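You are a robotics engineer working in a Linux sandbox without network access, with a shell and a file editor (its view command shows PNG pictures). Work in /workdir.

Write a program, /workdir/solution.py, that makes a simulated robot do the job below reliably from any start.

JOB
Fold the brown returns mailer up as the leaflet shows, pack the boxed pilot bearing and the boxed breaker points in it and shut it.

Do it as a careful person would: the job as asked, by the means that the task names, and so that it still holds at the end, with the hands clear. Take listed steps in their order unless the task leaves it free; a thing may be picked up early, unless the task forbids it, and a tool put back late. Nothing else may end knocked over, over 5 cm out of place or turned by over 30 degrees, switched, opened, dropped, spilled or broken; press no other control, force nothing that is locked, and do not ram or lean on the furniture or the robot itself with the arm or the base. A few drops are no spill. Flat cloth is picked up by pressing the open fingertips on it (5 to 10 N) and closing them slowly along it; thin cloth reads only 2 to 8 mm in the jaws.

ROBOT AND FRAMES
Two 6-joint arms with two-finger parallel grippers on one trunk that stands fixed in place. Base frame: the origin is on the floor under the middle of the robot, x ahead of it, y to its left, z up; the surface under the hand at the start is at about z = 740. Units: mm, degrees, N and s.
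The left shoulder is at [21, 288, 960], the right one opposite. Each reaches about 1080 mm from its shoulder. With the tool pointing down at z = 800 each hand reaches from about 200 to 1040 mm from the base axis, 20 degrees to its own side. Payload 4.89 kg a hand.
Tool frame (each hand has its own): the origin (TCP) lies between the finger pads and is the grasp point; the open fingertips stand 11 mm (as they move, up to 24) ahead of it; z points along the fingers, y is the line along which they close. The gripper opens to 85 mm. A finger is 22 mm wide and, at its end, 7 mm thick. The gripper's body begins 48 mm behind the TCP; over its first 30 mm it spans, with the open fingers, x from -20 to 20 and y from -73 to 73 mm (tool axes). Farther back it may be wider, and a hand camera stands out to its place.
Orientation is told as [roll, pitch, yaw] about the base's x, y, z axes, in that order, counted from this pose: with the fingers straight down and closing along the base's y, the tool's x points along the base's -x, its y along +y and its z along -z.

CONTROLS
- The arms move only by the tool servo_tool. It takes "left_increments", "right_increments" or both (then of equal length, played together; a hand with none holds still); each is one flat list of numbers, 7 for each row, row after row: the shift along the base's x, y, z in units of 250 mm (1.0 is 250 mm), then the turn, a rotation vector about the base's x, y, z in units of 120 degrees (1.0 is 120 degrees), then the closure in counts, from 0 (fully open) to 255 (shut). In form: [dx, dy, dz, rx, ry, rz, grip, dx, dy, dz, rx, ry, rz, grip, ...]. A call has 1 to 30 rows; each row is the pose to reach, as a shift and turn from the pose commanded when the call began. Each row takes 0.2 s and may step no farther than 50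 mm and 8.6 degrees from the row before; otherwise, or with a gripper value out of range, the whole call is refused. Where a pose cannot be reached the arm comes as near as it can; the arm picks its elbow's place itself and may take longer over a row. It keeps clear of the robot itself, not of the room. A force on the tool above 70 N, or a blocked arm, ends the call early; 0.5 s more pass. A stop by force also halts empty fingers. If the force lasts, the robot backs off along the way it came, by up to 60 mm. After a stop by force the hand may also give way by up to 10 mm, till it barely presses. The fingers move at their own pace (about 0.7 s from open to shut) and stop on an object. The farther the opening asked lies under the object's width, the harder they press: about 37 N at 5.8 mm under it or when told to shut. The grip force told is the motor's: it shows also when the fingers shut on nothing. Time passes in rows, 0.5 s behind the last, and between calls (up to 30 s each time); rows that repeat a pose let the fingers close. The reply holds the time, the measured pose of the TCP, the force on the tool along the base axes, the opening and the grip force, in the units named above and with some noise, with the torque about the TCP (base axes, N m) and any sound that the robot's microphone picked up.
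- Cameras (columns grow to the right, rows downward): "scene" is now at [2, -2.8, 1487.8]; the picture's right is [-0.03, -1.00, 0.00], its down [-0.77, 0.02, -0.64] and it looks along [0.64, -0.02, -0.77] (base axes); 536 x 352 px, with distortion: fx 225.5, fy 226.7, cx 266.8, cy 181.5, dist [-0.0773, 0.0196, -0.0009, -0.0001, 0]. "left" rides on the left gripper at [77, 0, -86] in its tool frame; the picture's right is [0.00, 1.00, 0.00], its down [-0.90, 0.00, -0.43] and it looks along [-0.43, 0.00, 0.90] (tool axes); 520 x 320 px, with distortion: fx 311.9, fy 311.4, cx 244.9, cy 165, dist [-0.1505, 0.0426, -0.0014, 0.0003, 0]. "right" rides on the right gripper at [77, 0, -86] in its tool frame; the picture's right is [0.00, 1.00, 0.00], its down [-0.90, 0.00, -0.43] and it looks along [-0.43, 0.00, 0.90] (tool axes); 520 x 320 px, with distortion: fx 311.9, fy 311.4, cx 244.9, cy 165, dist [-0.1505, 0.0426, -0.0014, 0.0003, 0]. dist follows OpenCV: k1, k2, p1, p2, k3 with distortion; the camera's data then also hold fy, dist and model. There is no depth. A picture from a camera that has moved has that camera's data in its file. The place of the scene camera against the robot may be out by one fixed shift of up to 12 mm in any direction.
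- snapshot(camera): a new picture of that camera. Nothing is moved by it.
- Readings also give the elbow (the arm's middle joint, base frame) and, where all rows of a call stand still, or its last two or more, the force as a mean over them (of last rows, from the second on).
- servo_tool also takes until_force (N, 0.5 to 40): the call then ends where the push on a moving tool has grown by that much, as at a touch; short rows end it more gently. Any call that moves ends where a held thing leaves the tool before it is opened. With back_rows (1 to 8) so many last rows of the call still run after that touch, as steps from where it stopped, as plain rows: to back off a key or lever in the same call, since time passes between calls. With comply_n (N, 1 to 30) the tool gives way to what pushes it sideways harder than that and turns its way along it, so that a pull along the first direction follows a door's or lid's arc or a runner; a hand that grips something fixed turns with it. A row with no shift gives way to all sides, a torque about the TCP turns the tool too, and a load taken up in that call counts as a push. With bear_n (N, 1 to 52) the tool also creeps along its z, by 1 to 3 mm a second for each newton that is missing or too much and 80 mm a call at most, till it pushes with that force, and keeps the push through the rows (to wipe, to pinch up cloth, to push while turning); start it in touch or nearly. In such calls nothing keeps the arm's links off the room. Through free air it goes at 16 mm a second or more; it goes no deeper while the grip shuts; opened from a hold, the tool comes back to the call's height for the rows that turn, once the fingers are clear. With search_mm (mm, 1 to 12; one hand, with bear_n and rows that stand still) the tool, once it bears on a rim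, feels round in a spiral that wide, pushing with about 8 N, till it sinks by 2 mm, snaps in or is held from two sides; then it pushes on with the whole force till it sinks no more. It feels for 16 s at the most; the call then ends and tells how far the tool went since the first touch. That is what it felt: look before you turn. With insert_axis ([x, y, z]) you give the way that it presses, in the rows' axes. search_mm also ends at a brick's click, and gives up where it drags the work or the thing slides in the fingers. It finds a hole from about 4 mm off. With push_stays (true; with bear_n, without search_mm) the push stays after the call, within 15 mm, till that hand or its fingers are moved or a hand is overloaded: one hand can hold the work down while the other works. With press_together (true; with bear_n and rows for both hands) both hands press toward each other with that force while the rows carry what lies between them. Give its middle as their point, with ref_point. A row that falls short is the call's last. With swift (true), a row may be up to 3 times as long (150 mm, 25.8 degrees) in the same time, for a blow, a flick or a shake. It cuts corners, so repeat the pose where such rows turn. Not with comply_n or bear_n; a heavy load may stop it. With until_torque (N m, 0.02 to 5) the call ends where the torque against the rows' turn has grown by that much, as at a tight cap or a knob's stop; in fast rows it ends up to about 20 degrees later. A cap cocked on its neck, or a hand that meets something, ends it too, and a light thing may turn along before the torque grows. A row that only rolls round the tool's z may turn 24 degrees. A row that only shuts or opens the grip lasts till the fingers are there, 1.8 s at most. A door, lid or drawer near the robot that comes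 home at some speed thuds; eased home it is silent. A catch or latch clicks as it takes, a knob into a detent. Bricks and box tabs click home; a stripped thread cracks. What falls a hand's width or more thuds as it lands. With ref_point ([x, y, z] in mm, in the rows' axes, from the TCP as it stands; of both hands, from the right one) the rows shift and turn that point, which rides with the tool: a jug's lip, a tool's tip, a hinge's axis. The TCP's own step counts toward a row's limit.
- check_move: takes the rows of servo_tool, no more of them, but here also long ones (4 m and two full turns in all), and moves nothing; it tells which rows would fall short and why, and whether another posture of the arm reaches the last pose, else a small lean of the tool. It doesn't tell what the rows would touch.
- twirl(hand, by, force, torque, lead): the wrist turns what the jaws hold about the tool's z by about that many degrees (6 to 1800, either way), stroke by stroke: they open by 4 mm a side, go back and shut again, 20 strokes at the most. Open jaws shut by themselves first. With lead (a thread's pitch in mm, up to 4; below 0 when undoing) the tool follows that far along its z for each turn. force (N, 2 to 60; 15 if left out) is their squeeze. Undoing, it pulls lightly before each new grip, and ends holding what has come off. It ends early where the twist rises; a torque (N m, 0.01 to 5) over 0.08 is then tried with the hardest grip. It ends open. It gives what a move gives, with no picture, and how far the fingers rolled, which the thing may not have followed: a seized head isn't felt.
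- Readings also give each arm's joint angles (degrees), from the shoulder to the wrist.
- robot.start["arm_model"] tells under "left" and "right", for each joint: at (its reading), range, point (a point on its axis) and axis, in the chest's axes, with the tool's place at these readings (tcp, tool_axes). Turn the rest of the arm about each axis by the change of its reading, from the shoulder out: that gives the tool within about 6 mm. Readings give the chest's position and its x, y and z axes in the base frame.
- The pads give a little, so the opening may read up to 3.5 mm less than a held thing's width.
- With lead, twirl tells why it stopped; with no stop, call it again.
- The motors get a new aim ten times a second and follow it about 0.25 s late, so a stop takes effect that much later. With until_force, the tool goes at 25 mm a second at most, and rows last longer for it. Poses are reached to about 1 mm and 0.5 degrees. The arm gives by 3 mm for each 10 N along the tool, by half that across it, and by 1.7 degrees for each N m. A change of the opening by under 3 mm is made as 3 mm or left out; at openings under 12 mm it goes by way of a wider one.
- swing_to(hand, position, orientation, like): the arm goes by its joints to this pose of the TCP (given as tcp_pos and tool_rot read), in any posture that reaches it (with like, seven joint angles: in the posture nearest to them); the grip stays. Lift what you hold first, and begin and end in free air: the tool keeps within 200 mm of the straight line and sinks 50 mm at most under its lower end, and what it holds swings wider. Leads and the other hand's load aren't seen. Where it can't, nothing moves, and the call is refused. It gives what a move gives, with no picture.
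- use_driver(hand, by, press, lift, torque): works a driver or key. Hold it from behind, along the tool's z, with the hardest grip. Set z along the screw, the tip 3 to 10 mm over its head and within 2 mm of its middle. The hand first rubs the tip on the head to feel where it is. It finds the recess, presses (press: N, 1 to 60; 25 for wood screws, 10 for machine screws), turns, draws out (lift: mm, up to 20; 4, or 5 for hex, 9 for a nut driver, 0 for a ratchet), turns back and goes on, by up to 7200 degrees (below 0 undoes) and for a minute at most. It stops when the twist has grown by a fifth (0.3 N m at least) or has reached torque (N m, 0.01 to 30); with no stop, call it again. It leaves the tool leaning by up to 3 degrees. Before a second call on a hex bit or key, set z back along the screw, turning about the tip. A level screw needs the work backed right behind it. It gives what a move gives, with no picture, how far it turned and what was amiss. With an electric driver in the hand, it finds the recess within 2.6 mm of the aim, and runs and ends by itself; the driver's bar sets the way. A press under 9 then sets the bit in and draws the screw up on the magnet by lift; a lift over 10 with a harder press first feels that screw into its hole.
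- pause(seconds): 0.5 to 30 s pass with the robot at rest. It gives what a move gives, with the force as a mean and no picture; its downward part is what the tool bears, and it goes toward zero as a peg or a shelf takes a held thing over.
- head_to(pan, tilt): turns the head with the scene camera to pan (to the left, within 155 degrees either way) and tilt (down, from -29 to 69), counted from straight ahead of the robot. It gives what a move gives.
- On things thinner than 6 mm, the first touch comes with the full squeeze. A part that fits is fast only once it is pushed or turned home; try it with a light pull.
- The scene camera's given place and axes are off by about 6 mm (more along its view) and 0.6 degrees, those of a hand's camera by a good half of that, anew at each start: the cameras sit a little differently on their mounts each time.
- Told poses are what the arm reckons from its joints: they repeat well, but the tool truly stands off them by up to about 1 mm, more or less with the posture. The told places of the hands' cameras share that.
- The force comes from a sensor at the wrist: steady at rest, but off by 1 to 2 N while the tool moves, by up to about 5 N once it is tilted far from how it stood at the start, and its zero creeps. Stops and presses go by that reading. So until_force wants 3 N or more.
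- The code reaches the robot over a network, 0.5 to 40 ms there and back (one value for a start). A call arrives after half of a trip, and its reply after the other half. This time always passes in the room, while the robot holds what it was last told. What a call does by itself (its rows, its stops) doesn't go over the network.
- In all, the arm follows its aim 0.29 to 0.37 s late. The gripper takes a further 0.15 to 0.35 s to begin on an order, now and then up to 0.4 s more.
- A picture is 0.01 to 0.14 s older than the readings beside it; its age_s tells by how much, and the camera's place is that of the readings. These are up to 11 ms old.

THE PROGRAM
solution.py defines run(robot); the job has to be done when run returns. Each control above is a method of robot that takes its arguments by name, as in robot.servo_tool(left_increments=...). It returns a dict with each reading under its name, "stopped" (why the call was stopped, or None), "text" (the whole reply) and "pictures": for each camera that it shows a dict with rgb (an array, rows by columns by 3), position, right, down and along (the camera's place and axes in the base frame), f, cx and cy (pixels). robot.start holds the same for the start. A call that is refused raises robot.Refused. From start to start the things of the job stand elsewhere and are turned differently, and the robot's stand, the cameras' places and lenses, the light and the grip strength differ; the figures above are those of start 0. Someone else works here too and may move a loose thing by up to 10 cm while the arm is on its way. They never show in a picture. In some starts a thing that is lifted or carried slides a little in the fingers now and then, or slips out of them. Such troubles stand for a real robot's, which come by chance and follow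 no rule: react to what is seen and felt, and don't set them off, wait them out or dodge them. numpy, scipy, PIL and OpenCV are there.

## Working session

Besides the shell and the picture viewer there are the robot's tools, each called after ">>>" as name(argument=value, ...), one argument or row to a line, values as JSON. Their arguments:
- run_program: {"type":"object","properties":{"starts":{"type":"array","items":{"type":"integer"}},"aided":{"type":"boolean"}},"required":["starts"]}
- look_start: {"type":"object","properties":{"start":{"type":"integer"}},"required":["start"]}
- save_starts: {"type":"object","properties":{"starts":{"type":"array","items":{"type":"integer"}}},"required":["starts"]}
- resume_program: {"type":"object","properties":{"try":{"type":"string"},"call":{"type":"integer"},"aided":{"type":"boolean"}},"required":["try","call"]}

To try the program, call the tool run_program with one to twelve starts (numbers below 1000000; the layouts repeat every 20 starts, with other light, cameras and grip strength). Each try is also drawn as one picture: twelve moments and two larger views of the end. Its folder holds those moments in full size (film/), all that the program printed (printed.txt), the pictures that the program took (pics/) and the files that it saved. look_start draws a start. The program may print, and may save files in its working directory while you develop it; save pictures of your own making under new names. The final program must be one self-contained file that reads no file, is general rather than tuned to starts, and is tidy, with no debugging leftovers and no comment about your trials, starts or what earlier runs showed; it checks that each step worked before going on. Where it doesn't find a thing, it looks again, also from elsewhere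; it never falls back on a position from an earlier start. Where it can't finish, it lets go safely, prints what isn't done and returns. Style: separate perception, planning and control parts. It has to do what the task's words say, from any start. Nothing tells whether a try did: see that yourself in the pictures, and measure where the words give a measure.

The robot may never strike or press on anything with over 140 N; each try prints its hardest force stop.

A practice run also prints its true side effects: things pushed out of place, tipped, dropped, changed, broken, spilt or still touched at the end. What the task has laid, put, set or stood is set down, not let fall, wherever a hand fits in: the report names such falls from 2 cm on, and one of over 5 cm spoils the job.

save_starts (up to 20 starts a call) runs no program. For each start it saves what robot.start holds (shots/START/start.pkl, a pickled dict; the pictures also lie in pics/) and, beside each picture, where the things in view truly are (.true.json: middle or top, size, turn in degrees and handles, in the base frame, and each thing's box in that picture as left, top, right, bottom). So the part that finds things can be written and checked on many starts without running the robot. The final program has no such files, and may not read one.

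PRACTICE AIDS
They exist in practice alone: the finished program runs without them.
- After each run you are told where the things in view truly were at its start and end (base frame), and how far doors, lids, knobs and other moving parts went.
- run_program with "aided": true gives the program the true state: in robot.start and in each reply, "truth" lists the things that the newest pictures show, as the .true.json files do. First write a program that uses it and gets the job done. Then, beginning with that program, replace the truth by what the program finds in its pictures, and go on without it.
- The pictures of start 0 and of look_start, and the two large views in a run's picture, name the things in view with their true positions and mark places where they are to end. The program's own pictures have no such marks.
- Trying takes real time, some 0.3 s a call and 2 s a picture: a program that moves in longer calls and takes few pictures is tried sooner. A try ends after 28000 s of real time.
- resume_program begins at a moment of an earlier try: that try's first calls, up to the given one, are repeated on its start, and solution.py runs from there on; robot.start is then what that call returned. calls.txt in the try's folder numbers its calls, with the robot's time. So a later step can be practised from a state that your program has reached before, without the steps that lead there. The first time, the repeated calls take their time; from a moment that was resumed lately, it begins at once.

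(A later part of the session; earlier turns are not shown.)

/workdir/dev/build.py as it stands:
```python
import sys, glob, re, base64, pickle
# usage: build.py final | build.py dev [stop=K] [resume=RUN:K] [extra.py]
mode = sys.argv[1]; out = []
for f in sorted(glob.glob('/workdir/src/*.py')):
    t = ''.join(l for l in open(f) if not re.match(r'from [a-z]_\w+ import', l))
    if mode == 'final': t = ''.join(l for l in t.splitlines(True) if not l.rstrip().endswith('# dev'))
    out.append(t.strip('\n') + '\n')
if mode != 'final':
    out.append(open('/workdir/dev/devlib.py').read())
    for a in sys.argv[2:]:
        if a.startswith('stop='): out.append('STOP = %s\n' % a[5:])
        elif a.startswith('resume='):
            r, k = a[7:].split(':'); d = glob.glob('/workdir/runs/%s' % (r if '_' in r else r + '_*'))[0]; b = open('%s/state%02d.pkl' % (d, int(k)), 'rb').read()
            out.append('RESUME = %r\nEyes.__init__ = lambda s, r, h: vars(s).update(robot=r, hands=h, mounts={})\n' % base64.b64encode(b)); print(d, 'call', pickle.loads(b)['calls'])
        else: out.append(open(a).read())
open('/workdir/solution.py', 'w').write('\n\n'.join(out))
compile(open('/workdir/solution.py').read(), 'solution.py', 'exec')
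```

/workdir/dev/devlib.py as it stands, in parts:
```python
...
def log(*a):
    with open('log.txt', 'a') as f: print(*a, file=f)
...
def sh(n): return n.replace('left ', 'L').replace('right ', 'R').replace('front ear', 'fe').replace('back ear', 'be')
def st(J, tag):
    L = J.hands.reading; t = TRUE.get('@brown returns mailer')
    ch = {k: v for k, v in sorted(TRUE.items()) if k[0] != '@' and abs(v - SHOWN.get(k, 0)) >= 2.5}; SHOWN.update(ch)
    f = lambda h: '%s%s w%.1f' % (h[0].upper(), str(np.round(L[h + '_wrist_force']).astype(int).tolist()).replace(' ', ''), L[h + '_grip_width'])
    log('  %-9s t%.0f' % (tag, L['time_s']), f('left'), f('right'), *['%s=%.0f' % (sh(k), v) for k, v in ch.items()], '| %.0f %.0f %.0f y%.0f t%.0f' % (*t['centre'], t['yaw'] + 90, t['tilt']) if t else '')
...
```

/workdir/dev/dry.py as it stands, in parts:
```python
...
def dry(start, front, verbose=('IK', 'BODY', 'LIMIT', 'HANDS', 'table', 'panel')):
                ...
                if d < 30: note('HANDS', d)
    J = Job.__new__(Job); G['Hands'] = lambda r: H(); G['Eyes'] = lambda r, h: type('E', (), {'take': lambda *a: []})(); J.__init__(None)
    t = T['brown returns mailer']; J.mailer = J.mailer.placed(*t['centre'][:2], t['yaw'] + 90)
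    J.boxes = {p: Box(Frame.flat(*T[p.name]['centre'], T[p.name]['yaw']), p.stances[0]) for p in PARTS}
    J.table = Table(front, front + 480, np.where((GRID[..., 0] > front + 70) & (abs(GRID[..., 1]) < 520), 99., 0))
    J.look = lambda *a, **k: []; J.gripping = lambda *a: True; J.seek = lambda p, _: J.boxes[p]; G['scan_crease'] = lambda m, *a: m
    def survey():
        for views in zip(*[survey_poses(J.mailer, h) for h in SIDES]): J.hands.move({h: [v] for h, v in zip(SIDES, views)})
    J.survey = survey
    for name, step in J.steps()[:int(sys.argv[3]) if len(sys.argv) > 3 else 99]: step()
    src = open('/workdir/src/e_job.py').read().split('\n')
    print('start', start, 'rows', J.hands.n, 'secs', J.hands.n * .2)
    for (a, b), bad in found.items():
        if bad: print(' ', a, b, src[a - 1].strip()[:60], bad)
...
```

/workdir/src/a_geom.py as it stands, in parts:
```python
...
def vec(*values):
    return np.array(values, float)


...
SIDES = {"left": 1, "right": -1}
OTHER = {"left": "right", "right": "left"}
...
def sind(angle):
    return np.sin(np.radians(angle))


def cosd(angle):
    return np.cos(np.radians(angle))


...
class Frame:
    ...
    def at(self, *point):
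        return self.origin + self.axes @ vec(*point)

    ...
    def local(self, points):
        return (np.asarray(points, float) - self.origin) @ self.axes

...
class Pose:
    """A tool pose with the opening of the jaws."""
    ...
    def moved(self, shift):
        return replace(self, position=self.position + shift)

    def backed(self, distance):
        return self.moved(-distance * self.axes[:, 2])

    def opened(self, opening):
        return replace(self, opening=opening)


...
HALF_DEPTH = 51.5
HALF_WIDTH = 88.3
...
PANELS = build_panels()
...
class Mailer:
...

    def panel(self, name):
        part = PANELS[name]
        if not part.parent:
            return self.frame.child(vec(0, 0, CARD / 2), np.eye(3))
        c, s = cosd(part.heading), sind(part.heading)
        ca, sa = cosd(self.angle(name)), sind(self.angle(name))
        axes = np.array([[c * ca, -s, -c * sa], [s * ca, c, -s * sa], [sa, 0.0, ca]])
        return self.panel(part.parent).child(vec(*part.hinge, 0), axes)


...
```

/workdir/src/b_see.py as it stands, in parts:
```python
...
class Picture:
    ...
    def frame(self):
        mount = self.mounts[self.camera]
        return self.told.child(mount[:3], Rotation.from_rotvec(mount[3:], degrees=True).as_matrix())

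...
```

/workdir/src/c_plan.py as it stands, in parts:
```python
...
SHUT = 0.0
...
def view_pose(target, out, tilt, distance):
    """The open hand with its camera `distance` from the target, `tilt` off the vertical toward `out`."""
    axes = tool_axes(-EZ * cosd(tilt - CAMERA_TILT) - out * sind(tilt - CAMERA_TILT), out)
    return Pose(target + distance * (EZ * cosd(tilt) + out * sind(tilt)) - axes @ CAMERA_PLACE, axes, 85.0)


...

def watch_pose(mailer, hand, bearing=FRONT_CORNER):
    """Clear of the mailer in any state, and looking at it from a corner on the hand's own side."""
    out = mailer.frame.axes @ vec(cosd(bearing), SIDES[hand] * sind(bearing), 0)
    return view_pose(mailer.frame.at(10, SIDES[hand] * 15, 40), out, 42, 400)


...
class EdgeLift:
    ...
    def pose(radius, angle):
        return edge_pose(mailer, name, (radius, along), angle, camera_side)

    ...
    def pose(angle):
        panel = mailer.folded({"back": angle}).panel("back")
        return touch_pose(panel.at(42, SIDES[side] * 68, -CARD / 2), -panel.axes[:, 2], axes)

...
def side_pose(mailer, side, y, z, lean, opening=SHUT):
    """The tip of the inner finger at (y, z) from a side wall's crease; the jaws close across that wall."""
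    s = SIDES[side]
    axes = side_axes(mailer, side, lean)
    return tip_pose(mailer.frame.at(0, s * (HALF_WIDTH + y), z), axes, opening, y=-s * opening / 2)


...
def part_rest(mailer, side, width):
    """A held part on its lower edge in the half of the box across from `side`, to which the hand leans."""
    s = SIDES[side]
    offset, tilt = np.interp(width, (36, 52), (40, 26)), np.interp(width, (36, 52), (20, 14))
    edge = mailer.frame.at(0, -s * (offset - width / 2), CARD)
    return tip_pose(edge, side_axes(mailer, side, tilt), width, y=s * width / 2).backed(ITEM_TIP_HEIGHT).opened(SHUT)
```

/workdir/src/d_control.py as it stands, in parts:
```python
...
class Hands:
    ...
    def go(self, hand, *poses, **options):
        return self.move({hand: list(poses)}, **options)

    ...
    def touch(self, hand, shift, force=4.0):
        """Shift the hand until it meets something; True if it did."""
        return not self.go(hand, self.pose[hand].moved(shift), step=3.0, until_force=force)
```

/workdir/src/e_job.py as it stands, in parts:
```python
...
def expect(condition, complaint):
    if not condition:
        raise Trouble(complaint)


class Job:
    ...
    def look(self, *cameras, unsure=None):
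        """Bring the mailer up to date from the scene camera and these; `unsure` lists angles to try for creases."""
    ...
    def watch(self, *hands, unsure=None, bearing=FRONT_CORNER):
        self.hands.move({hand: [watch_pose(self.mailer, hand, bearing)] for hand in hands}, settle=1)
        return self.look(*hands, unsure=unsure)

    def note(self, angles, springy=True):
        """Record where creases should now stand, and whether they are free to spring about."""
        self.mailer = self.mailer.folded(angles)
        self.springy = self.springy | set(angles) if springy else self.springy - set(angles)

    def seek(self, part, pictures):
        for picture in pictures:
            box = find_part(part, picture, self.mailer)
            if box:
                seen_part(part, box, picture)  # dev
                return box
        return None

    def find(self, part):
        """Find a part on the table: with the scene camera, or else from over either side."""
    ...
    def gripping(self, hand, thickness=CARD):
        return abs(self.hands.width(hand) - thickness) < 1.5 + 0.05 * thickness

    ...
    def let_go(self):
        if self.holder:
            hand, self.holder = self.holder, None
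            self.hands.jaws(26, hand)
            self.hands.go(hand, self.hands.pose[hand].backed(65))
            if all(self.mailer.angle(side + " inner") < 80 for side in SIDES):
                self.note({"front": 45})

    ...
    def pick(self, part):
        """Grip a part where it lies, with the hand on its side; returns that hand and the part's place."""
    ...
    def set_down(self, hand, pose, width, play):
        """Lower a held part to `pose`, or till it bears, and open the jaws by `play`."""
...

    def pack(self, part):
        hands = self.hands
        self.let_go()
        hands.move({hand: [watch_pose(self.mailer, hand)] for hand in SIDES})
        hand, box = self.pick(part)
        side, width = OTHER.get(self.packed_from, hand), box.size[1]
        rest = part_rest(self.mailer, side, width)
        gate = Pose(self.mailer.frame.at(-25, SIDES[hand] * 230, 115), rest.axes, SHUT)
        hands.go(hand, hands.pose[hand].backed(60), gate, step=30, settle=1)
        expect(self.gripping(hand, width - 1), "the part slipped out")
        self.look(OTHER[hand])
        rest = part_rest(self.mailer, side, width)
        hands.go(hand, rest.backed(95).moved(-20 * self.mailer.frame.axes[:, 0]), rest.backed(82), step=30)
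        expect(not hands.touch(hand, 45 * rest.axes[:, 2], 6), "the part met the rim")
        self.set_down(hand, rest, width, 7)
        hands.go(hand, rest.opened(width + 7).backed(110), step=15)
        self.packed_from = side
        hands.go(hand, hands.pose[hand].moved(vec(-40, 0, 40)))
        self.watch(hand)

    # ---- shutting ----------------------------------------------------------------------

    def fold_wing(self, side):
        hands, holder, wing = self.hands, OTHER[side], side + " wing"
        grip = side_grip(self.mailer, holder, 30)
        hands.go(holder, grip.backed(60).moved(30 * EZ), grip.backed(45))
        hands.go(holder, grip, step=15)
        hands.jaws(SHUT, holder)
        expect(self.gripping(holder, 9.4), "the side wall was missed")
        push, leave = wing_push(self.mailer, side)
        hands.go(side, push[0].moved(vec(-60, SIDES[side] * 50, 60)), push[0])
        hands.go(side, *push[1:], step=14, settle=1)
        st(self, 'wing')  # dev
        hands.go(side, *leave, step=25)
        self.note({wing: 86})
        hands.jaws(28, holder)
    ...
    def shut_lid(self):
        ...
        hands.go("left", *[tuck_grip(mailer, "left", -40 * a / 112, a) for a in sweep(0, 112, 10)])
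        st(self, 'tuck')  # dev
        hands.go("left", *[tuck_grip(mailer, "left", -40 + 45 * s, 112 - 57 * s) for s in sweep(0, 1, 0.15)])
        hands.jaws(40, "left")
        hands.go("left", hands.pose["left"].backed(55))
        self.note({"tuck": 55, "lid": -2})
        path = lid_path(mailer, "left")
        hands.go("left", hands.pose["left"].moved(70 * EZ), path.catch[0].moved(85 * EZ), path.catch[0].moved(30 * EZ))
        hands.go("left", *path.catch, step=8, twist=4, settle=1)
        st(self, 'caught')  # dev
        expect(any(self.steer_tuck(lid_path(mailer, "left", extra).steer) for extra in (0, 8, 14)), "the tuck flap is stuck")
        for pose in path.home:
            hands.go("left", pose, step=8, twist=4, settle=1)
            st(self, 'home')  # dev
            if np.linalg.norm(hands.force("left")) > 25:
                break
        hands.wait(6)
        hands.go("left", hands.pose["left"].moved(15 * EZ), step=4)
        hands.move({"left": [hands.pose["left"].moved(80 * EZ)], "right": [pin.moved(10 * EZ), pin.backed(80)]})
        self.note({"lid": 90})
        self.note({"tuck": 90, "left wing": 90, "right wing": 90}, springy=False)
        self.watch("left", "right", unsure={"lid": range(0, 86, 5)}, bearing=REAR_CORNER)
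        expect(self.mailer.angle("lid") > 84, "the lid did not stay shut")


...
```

>>> resume_program(
  try="050_start9",
  call=222,
  aided=true,
)

```text
start 9: the program ran to its end; ended at 434 s after 27 calls; force stops 0; side effects: none; picture: runs/051_start9/film.png
truly, at the start (base frame, mm): brown returns mailer middle [626.0, 7.0, 741.0], turned -147.0 degrees; boxed pilot bearing middle [691.0, 300.0, 749.0], turned 33.0 degrees; brown returns mailer inside top [628.0, 4.0, 743.0], turned -147.0 degrees; boxed breaker points middle [707.0, -319.0, 749.0], turned -25.0 degrees; brown returns mailer tuck flap middle [757.0, -196.0, 741.0], turned to -0.0 degrees (shut 90.0, open 0.0); brown returns mailer right lid wing middle [631.0, -185.0, 741.0], turned to 0.0 degrees (shut 90.0, open 0.0); brown returns mailer lid middle [715.0, -131.0, 741.0], turned to -0.0 degrees (shut 90.0, open 0.0); brown returns mailer right back ear middle [580.0, -120.0, 741.0], turned to 0.0 degrees (shut 90.0, open 0.0); brown returns mailer left lid wing middle [799.0, -76.0, 741.0], turned to 0.0 degrees (shut 90.0, open 0.0); brown returns mailer back wall middle [671.0, -62.0, 741.0], turned to -0.0 degrees (shut 90.0, open 0.0); brown returns mailer left front ear middle [672.0, 134.0, 741.0], turned to -0.0 degrees (shut 90.0, open 0.0); brown returns mailer left wall top middle [756.0, 92.0, 741.0], turned to -0.0 degrees (shut 90.0, open 0.0); brown returns mailer front wall middle [581.0, 77.0, 741.0], turned to 0.0 degrees (shut 90.0, open 0.0); brown returns mailer left outer wall middle [726.0, 73.0, 741.0], turned to -0.0 degrees (shut 90.0, open 0.0); brown returns mailer left inner wall middle [784.0, 110.0, 741.0], turned to -0.0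 degrees (shut 90.0, open 0.0); brown returns mailer left back ear middle [760.0, -3.0, 741.0], turned to 0.0 degrees (shut 90.0, open 0.0)
truly, at the end (base frame, mm): brown returns mailer left wall top middle [559.0, 92.0, 804.0], turned to 92.5 degrees (shut 90.0, open 0.0); brown returns mailer right wall top middle [571.0, -78.0, 804.0], turned to 92.8 degrees (shut 90.0, open 0.0); brown returns mailer left lid wing middle [561.0, 84.0, 779.0], turned to 89.0 degrees (shut 90.0, open 0.0); brown returns mailer right lid wing middle [572.0, -70.0, 779.0], turned to 89.0 degrees (shut 90.0, open 0.0); brown returns mailer left outer wall middle [559.0, 95.0, 773.0], turned to 89.6 degrees (shut 90.0, open 0.0); brown returns mailer left inner wall middle [559.0, 88.0, 774.0], turned to 86.8 degrees (shut 90.0, open 0.0); brown returns mailer right outer wall middle [571.0, -82.0, 773.0], turned to 89.6 degrees (shut 90.0, open 0.0); brown returns mailer right inner wall middle [571.0, -75.0, 774.0], turned to 86.5 degrees (shut 90.0, open 0.0); brown returns mailer lid middle [565.0, 7.0, 802.0], turned to 91.5 degrees (shut 90.0, open 0.0); brown returns mailer back wall middle [616.0, 10.0, 773.0], turned to 91.1 degrees (shut 90.0, open 0.0); brown returns mailer front wall middle [513.0, 3.0, 773.0], turned to 89.3 degrees (shut 90.0, open 0.0); mailer leaflet middle [1058.0, 149.0, 873.0], turned -85.0 degrees
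truly, parts that move: brown returns mailer tuck flap turns from 90 (shut) to 0 (open) degrees: -0 at the start, -1 to 120.7 on the way, 88.1 at the end; brown returns mailer right lid wing turns from 90 (shut) to 0 (open) degrees: 0 at the start, 0 to 163.6 on the way, 89 at the end; brown returns mailer lid turns from 90 (shut) to 0 (open) degrees: -0 at the start, -31 to 91.5 on the way, 91.5 at the end; brown returns mailer right back ear turns from 90 (shut) to 0 (open) degrees: 0 at the start, -55.3 to 161.6 on the way, 89.5 at the end; brown returns mailer left lid wing turns from 90 (shut) to 0 (open) degrees: 0 at the start, 0 to 167.1 on the way, 89 at the end; brown returns mailer back wall turns from 90 (shut) to 0 (open) degrees: -0 at the start, -0 to 155.3 on the way, 91.1 at the end; brown returns mailer left front ear turns from 90 (shut) to 0 (open) degrees: -0 at the start, -0 to 172 on the way, 89.4 at the end; brown returns mailer left wall top turns from 90 (shut) to 0 (open) degrees: -0 at the start, -0 to 99.1 on the way, 92.5 at the end
The mailer is folded, packed and shut.
```

```bash
cd /workdir && cat runs/051*/log.txt | cut -c1-170
```

```text
== 12 tuck the lid in (call 222)
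  pinned    t390 L[2,1,0] w3.2 R[-9,-4,39] w0.0 back=89 front=90 Lfe=89 Linner=87 Louter=90 Ltop=93 Lwing=86 Rbe=90 Rfe=90 Rinner=86 Router=90 Rtop=93 Rwing=84 | 570 0 74
  tuck      t393 L[1,-1,8] w3.2 R[-6,-6,38] w0.0 back=86 lid=-31 tuck=108 | 571 1 741 y1 t0
  caught    t406 L[0,3,3] w62.8 R[-2,-3,33] w0.0 back=91 lid=35 Rwing=88 tuck=79 | 565 3 741 y5 t0
  steer     t408 L[-1,0,3] w54.5 R[-3,-4,34] w0.0 lid=43 tuck=102 | 565 3 741 y5 t0
  steer     t410 L[-2,0,4] w47.1 R[-3,-4,34] w0.0 tuck=116 | 565 3 741 y5 t0
  steer     t411 L[4,0,1] w42.8 R[-3,-3,34] w0.0 lid=49 tuck=121 | 565 3 741 y5 t0
  !! stopped in row 2 (left hand): the held thing left the tool; the commanded pose is now the measured one [] []
  steer     t414 L[2,-1,1] w41.2 R[-1,-4,36] w0.0 lid=55 tuck=117 | 565 3 741 y5 t0
  steer     t415 L[2,0,2] w36.3 R[-1,-4,36] w0.0 Lwing=88 lid=62 tuck=113 | 565 3 741 y5 t0
  home      t417 L[3,-1,2] w61.2 R[-1,-4,35] w0.0 lid=66 tuck=106 | 565 3 741 y5 t0
  home      t418 L[0,-1,2] w60.7 R[-1,-4,35] w0.0 lid=76 tuck=101 | 565 3 741 y5 t0
  home      t420 L[-1,-1,3] w60.7 R[-1,-4,35] w0.0 lid=86 tuck=94 | 565 3 741 y5 t0
  home      t421 L[0,-1,2] w60.7 R[-1,-4,35] w0.0 lid=91 tuck=89 | 565 3 741 y5 t0
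  home      t422 L[1,1,6] w61.2 R[0,-4,35] w0.0 | 565 3 741 y5 t0
      share 0.98 [(256, 6), (82, 0), (102, 1)]
      scan lid 85 64
  seen1 t0 562 6 y4.5 err -2.5 -1.2 +0.5 lid=129/92
```

```bash
cd /workdir && python3 - <<'E'
p='src/e_job.py'; t=open(p).read()
t=t.replace('hands.go("left", *path.catch, step=8, twist=4, settle=1)','hands.go("left", path.catch[0], step=10)\n        hands.go("left", *path.catch[1:], step=4, twist=3, settle=1)')
t=t.replace('''        self.note({"lid": 90})
        self.note({"tuck": 90, "left wing": 90, "right wing": 90}, springy=False)''','''        self.note(dict.fromkeys(("lid", "tuck", "left wing", "right wing"), 90), springy=False)''')
open(p,'w').write(t)
E
cat > dev/brief.sh <<'E'
#!/bin/bash
# brief.sh RUN... : only the lines that matter
for r in "$@"; do for d in /workdir/runs/${r}*; do echo "=== $d"; grep -E "^==|TROUBLE|!!" $d/log.txt | grep -v "held thing left" | grep -v "changed by as much" | grep -B1 -E "TROUBLE|!!" | grep -v '^--' | cut -c1-200; tail -1 $d/log.txt | cut -c1-150; done; done
E
python3 dev/build.py dev resume=050_start10:4
```

```text
/workdir/runs/050_start10 call 81
```

>>> resume_program(
  try="050_start10",
  call=81,
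  aided=true,
)

```text
start 10: the program ran to its end; ended at 462 s after 174 calls; force stops 0; side effects: none; picture: runs/052_start10/film.png
truly, at the start (base frame, mm): brown returns mailer middle [687.0, -89.0, 741.0], turned -141.0 degrees; boxed pilot bearing middle [778.0, 253.0, 749.0], turned 79.0 degrees; brown returns mailer inside top [689.0, -92.0, 743.0], turned -141.0 degrees; boxed breaker points middle [728.0, -390.0, 749.0], turned 15.0 degrees; brown returns mailer right inner wall middle [540.0, -208.0, 741.0], turned to -0.0 degrees (shut 90.0, open 0.0); brown returns mailer left front ear middle [719.0, 42.0, 741.0], turned to -0.0 degrees (shut 90.0, open 0.0); brown returns mailer right wall top middle [567.0, -187.0, 741.0], turned to -0.0 degrees (shut 90.0, open 0.0); brown returns mailer right outer wall middle [594.0, -165.0, 741.0], turned to -0.0 degrees (shut 90.0, open 0.0); brown returns mailer right back ear middle [655.0, -220.0, 741.0], turned to 0.0 degrees (shut 90.0, open 0.0); brown returns mailer right front ear middle [552.0, -94.0, 741.0], turned to -0.0 degrees (shut 90.0, open 0.0); brown returns mailer front wall middle [634.0, -25.0, 741.0], turned to 0.0 degrees (shut 90.0, open 0.0); brown returns mailer left wall top middle [807.0, 9.0, 741.0], turned to -0.0 degrees (shut 90.0, open 0.0); brown returns mailer left inner wall middle [833.0, 30.0, 741.0], turned to -0.0 degrees (shut 90.0, open 0.0); brown returns mailer left outer wall middle [780.0, -13.0, 741.0], turned to -0.0 degrees (shut 90.0, open 0.0); brown returns mailer right lid wing middle [713.0, -280.0, 741.0], turned to 0.0 degrees (shut 90.0, open 0.0); brown returns mailer back wall middle [739.0, -154.0, 741.0], turned to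 -0.0 degrees (shut 90.0, open 0.0)
truly, at the end (base frame, mm): brown returns mailer left wall top middle [596.0, 85.0, 804.0], turned to 92.3 degrees (shut 90.0, open 0.0); brown returns mailer right wall top middle [596.0, -85.0, 804.0], turned to 93.0 degrees (shut 90.0, open 0.0); brown returns mailer left lid wing middle [597.0, 77.0, 779.0], turned to 89.0 degrees (shut 90.0, open 0.0); brown returns mailer right lid wing middle [598.0, -78.0, 779.0], turned to 89.0 degrees (shut 90.0, open 0.0); brown returns mailer left outer wall middle [596.0, 88.0, 773.0], turned to 89.6 degrees (shut 90.0, open 0.0); brown returns mailer right outer wall middle [596.0, -89.0, 773.0], turned to 89.6 degrees (shut 90.0, open 0.0); brown returns mailer left inner wall middle [596.0, 81.0, 774.0], turned to 87.0 degrees (shut 90.0, open 0.0); brown returns mailer right inner wall middle [596.0, -82.0, 773.0], turned to 86.3 degrees (shut 90.0, open 0.0); brown returns mailer lid middle [596.0, 0.0, 802.0], turned to 91.5 degrees (shut 90.0, open 0.0); brown returns mailer back wall middle [647.0, 0.0, 773.0], turned to 91.1 degrees (shut 90.0, open 0.0); brown returns mailer front wall middle [544.0, 0.0, 773.0], turned to 89.3 degrees (shut 90.0, open 0.0)
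truly, parts that move: brown returns mailer right inner wall turns from 90 (shut) to 0 (open) degrees: -0 at the start, -0.4 to 108.8 on the way, 86.3 at the end; brown returns mailer left front ear turns from 90 (shut) to 0 (open) degrees: -0 at the start, -0 to 172 on the way, 89.5 at the end; brown returns mailer right wall top turns from 90 (shut) to 0 (open) degrees: -0 at the start, -0 to 98.2 on the way, 93 at the end; brown returns mailer right outer wall turns from 90 (shut) to 0 (open) degrees: -0 at the start, -0 to 90.4 on the way, 89.6 at the end; brown returns mailer right back ear turns from 90 (shut) to 0 (open) degrees: 0 at the start, -56 to 163.4 on the way, 89.4 at the end; brown returns mailer right front ear turns from 90 (shut) to 0 (open) degrees: -0 at the start, -0 to 169.8 on the way, 89.5 at the end; brown returns mailer front wall turns from 90 (shut) to 0 (open) degrees: 0 at the start, 0 to 89.9 on the way, 89.3 at the end; brown returns mailer left wall top turns from 90 (shut) to 0 (open) degrees: -0 at the start, -0 to 99.2 on the way, 92.3 at the end
The mailer is folded, packed and shut.
```

```bash
cd /workdir && cat runs/052*/log.txt | cut -c1-150 | grep -v "held thing" | awk '/^== 8/{s=1} /^== 12/{s=0} !s'
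```

```text
== 4 fold the left ears in (call 81)
      share 0.96 [(140, 7), (160, 8), (147, 4)]
      scan front 35 0
  seen1 t0 572 -4 y1.3 err +0.1 -0.5 +0.3 back=95/0 front=37/0 Lbe=-14/-14 lid=-1/1 Rbe=-30/-30
  holding   t142 L[0,1,-1] w84.8 R[-1,2,0] w2.9 back=91 front=50 Lbe=-14 Rbe=-30 | 574 -3 742 y1 t0
      share 0.80 [(180, 46), (223, 57)]
  seen2 t0 595 -1 y0.0 err -1.0 -1.8 +0.0 back=89/88 Lbe=-14/-14 lid=0/1 Rbe=-29/-30
  back ear  t155 L[0,1,0] w0.0 R[-1,1,0] w2.9 back=83 front=74 Lbe=163 | 597 0 742 y0 t0
  front ear t166 L[2,2,1] w0.0 R[-3,-1,0] w3.2 Lbe=88 Lfe=172 | 596 0 742 y0 t0
      share 0.86 [(186, 43), (101, 2)]
  seen3 t0 595 -1 y0.1 err -1.7 -1.9 +0.1 back=92/92 lid=-0/0 Rbe=-30/-30
      scan left back ear 20 -729
      scan left front ear 20 -612
== 5 fold the right ears in (call 106)
  holding   t189 L[1,0,1] w3.2 R[-1,1,0] w26.0 back=90 front=84 Lfe=93 | 596 0 742 y0 t0
      share 0.83 [(184, 53), (216, 29)]
  seen4 t0 595 -0 y0.0 err -0.1 -0.3 +0.0 back=90/89 lid=-0/0 Rbe=-29/-30
  back ear  t201 L[1,1,0] w2.9 R[-3,1,0] w0.0 back=81 front=74 Rbe=163 | 596 1 742 y1 t1
  front ear t212 L[0,1,0] w2.9 R[-1,-1,0] w0.0 Rbe=88 Rfe=170 | 595 1 742 y0 t0
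      share 0.83 [(183, 53), (106, 5)]
  seen5 t0 595 0 y0.0 err -1.3 -0.6 +0.0 back=92/92 lid=1/0
      scan right back ear 20 -1031
      scan right front ear 20 -714
== 6 roll the right side in (call 129)
  under     t230 L[0,0,-1] w3.2 R[-2,0,0] w0.0 back=91 front=60 Louter=9 Rfe=91 | 596 3 756 y0 t10
  over      t237 L[0,2,0] w2.9 R[1,-1,1] w0.0 front=89 Louter=1 Rinner=13 Router=90 Rtop=55 | 596 2 742 y1 t0
  astride   t243 L[0,-1,1] w3.2 R[0,1,1] w28.3 Rinner=61 Rtop=98 | 596 1 742 y0 t0
  squeezed  t246 L[-1,1,0] w3.2 R[0,1,3] w9.2 Rinner=109 Rtop=71 | 596 1 742 y0 t0
  ** t=251.0 click
  rim       t251 L[2,0,0] w3.2 R[-5,0,21] w0.0 Rinner=85 Rtop=94 | 596 1 742 y0 t0
== 7 roll the left side in (call 140)
  holding   t263 L[0,1,0] w26.0 R[-1,0,0] w2.9 | 595 0 745 y0 t4
      share 0.95 [(216, 18), (206, 5)]
  seen6 t0 594 -2 y0.0 err -1.0 -1.7 +0.0 lid=-1/-0
  under     t271 L[-1,0,0] w0.0 R[-2,0,0] w2.9 | 595 -1 753 y0 t7
  over      t277 L[0,1,2] w0.0 R[-2,0,-1] w2.9 Lbe=90 Linner=13 Louter=90 Ltop=56 | 595 0 742 y0 t0
  astride   t284 L[0,1,4] w27.6 R[-1,0,-1] w2.9 Linner=60 Ltop=99 | 595 0 742 y0 t0
  squeezed  t286 L[3,4,5] w9.2 R[-2,-2,-1] w2.9 Lfe=90 Linner=109 Ltop=71 | 596 -1 742 y0 t0
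  ** t=292.4 click
  rim       t292 L[-5,0,23] w0.0 R[0,1,-2] w2.9 Linner=85 Ltop=94 | 596 0 742 y0 t0
== 12 tuck the lid in (call 225)
  pinned    t412 L[0,0,1] w2.9 R[-9,-1,37] w0.0 Lwing=86 lid=1 | 596 -3 741 y0 t0
  tuck      t415 L[0,1,4] w3.2 R[-5,-4,34] w0.0 back=86 lid=-32 tuck=109 | 597 -3 741 y0 t0
  caught    t432 L[1,0,2] w61.6 R[1,-1,34] w0.0 back=91 lid=37 Rwing=88 tuck=76 | 596 -1 741 y0 t0
  steer     t434 L[-1,0,2] w55.2 R[2,-1,34] w0.0 Lwing=88 lid=43 tuck=96 | 596 -1 741 y0 t0
  steer     t437 L[-1,0,2] w48.0 R[1,-1,34] w0.0 lid=47 tuck=109 | 597 -1 741 y0 t0
  steer     t438 L[3,-1,0] w43.6 R[1,-1,34] w0.0 lid=51 tuck=113 | 597 -1 741 y0 t0
  steer     t440 L[3,1,0] w41.6 R[0,-1,34] w0.0 lid=57 | 597 -1 741 y0 t0
  steer     t443 L[0,1,0] w36.8 R[-2,-5,32] w0.0 lid=62 tuck=107 | 597 -1 741 y0 t0
  home      t444 L[4,1,1] w60.5 R[-2,-5,33] w0.0 lid=67 | 596 -1 741 y0 t0
  home      t446 L[2,0,1] w60.5 R[-3,-4,32] w0.0 lid=77 tuck=100 | 596 -1 741 y0 t0
  home      t447 L[-1,0,3] w60.1 R[-2,-4,32] w0.0 lid=86 tuck=94 | 596 -1 741 y0 t0
  home      t448 L[1,1,2] w60.5 R[-2,-4,32] w0.0 lid=91 tuck=89 | 596 -1 741 y0 t0
  home      t449 L[0,2,6] w60.8 R[-2,-5,31] w0.0 | 596 -1 741 y0 t0
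      share 0.98 [(250, 10), (110, 0), (97, 0)]
      scan lid 85 -19
  seen13 t0 595 -1 y0.4 err -1.3 -1.3 +0.4
```

```bash
cd /workdir && python3 - <<'E'
p='src/c_plan.py'; t=open(p).read()
t=t.replace('''def watch_pose(mailer, hand, bearing''','''def peek_pose(mailer, hand):
    """Looking into the open box from above."""
    return view_pose(mailer.frame.at(0, 0, 20), mailer.frame.axes @ vec(-cosd(30), SIDES[hand] * sind(30), 0), 12, 350)


def watch_pose(mailer, hand, bearing''')
open(p,'w').write(t)
p='src/a_geom.py'; t=open(p).read()
t=t.replace('''    def panel(self, name):
        part = PANELS''','''    def outside(self, point):
        """How far a point lies beyond the walls, seen from above; below 0 within them."""
        return float((np.abs(self.frame.local(point)[:2]) - (HALF_DEPTH, HALF_WIDTH)).max())

    def panel(self, name):
        part = PANELS''')
open(p,'w').write(t)
p='src/e_job.py'; t=open(p).read()
old=t[t.index('    def pack(self, part):'):t.index('    # ---- shutting')]
new='''    def pack(self, part):
        hands = self.hands
        self.let_go()
        self.watch("left", "right")
        self.boxes[part] = self.find(part)
        if self.mailer.outside(self.boxes[part].frame.origin) > 0:
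            hand = self.put_in(part)
        else:
            hand = "left"
            st(self, 'TROUBLE found inside')  # dev
        hands.go(hand, peek_pose(self.mailer, hand), settle=1)
        box = self.seek(part, self.look(hand)[::-1])
        expect(box and self.mailer.outside(box.frame.origin) < -15, f"the {part.name} is not in the box")
        self.boxes[part] = box
        hands.go(hand, watch_pose(self.mailer, hand))

    def put_in(self, part):
        hands = self.hands
        hand, box = self.pick(part)
        side, width = OTHER.get(self.packed_from, hand), box.size[1]
        rest = part_rest(self.mailer, side, width)
        gate = Pose(self.mailer.frame.at(-25, SIDES[hand] * 230, 115), rest.axes, SHUT)
        hands.go(hand, hands.pose[hand].backed(60), gate, step=30, settle=1)
        expect(self.gripping(hand, width - 1), "the part slipped out")
        self.look(OTHER[hand])
        rest = part_rest(self.mailer, side, width)
        hands.go(hand, rest.backed(95).moved(-20 * self.mailer.frame.axes[:, 0]), rest.backed(82), step=30)
        expect(not hands.touch(hand, 45 * rest.axes[:, 2], 6), "the part met the rim")
        self.set_down(hand, rest, width, 7)
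        hands.go(hand, rest.opened(width + 7).backed(110), step=15)
        self.packed_from = side
        hands.go(hand, hands.pose[hand].moved(vec(-40, 0, 40)))
        return hand

'''
t=t.replace(old,new)
open(p,'w').write(t)
p='src/d_control.py'; t=open(p).read()
t=t.replace('step=3.0, until_force','step=5.0, until_force')
open(p,'w').write(t)
p='dev/devlib.py'; t=open(p).read()
t=t.replace("'=%.0f' % (sh(k), v)","'=%.0f' % (sh(k), v)")
t+='''
def _pr(*a): log('PRINT', *a); __import__('builtins').print(*a)
print = _pr
'''
open(p,'w').write(t)
E
sed -i "s/J.survey = survey/J.survey = survey; J.find = lambda p: J.boxes[p]/" dev/dry.py; python3 dev/dry.py 0 425 10 | tail -n +8 | cut -c1-220; python3 dev/build.py dev
```

```text
  366 33 hands.move({holder: [front_grip(self.held, holder, 90)], sid {'r body/tuck': 6}
  369 33 hands.go(side, *roll.astride, step=6, twist=5) {'r body/tuck': 6}
  372 33 hands.go(side, *roll.squeeze, settle=4) {'r body/tuck': 6}
```

```bash
cd /workdir && sed -i 's/return tip_pose(mailer.frame.at(0, s \* (HALF_WIDTH + y), z), axes, opening, y=-s \* opening \/ 2)/return tip_pose(mailer.frame.at(-5, s * (HALF_WIDTH + y), z), axes, opening, y=-s * opening \/ 2)/' src/c_plan.py && grep -c "at(-5, s" src/c_plan.py && python3 dev/build.py dev
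```

```text
1
```

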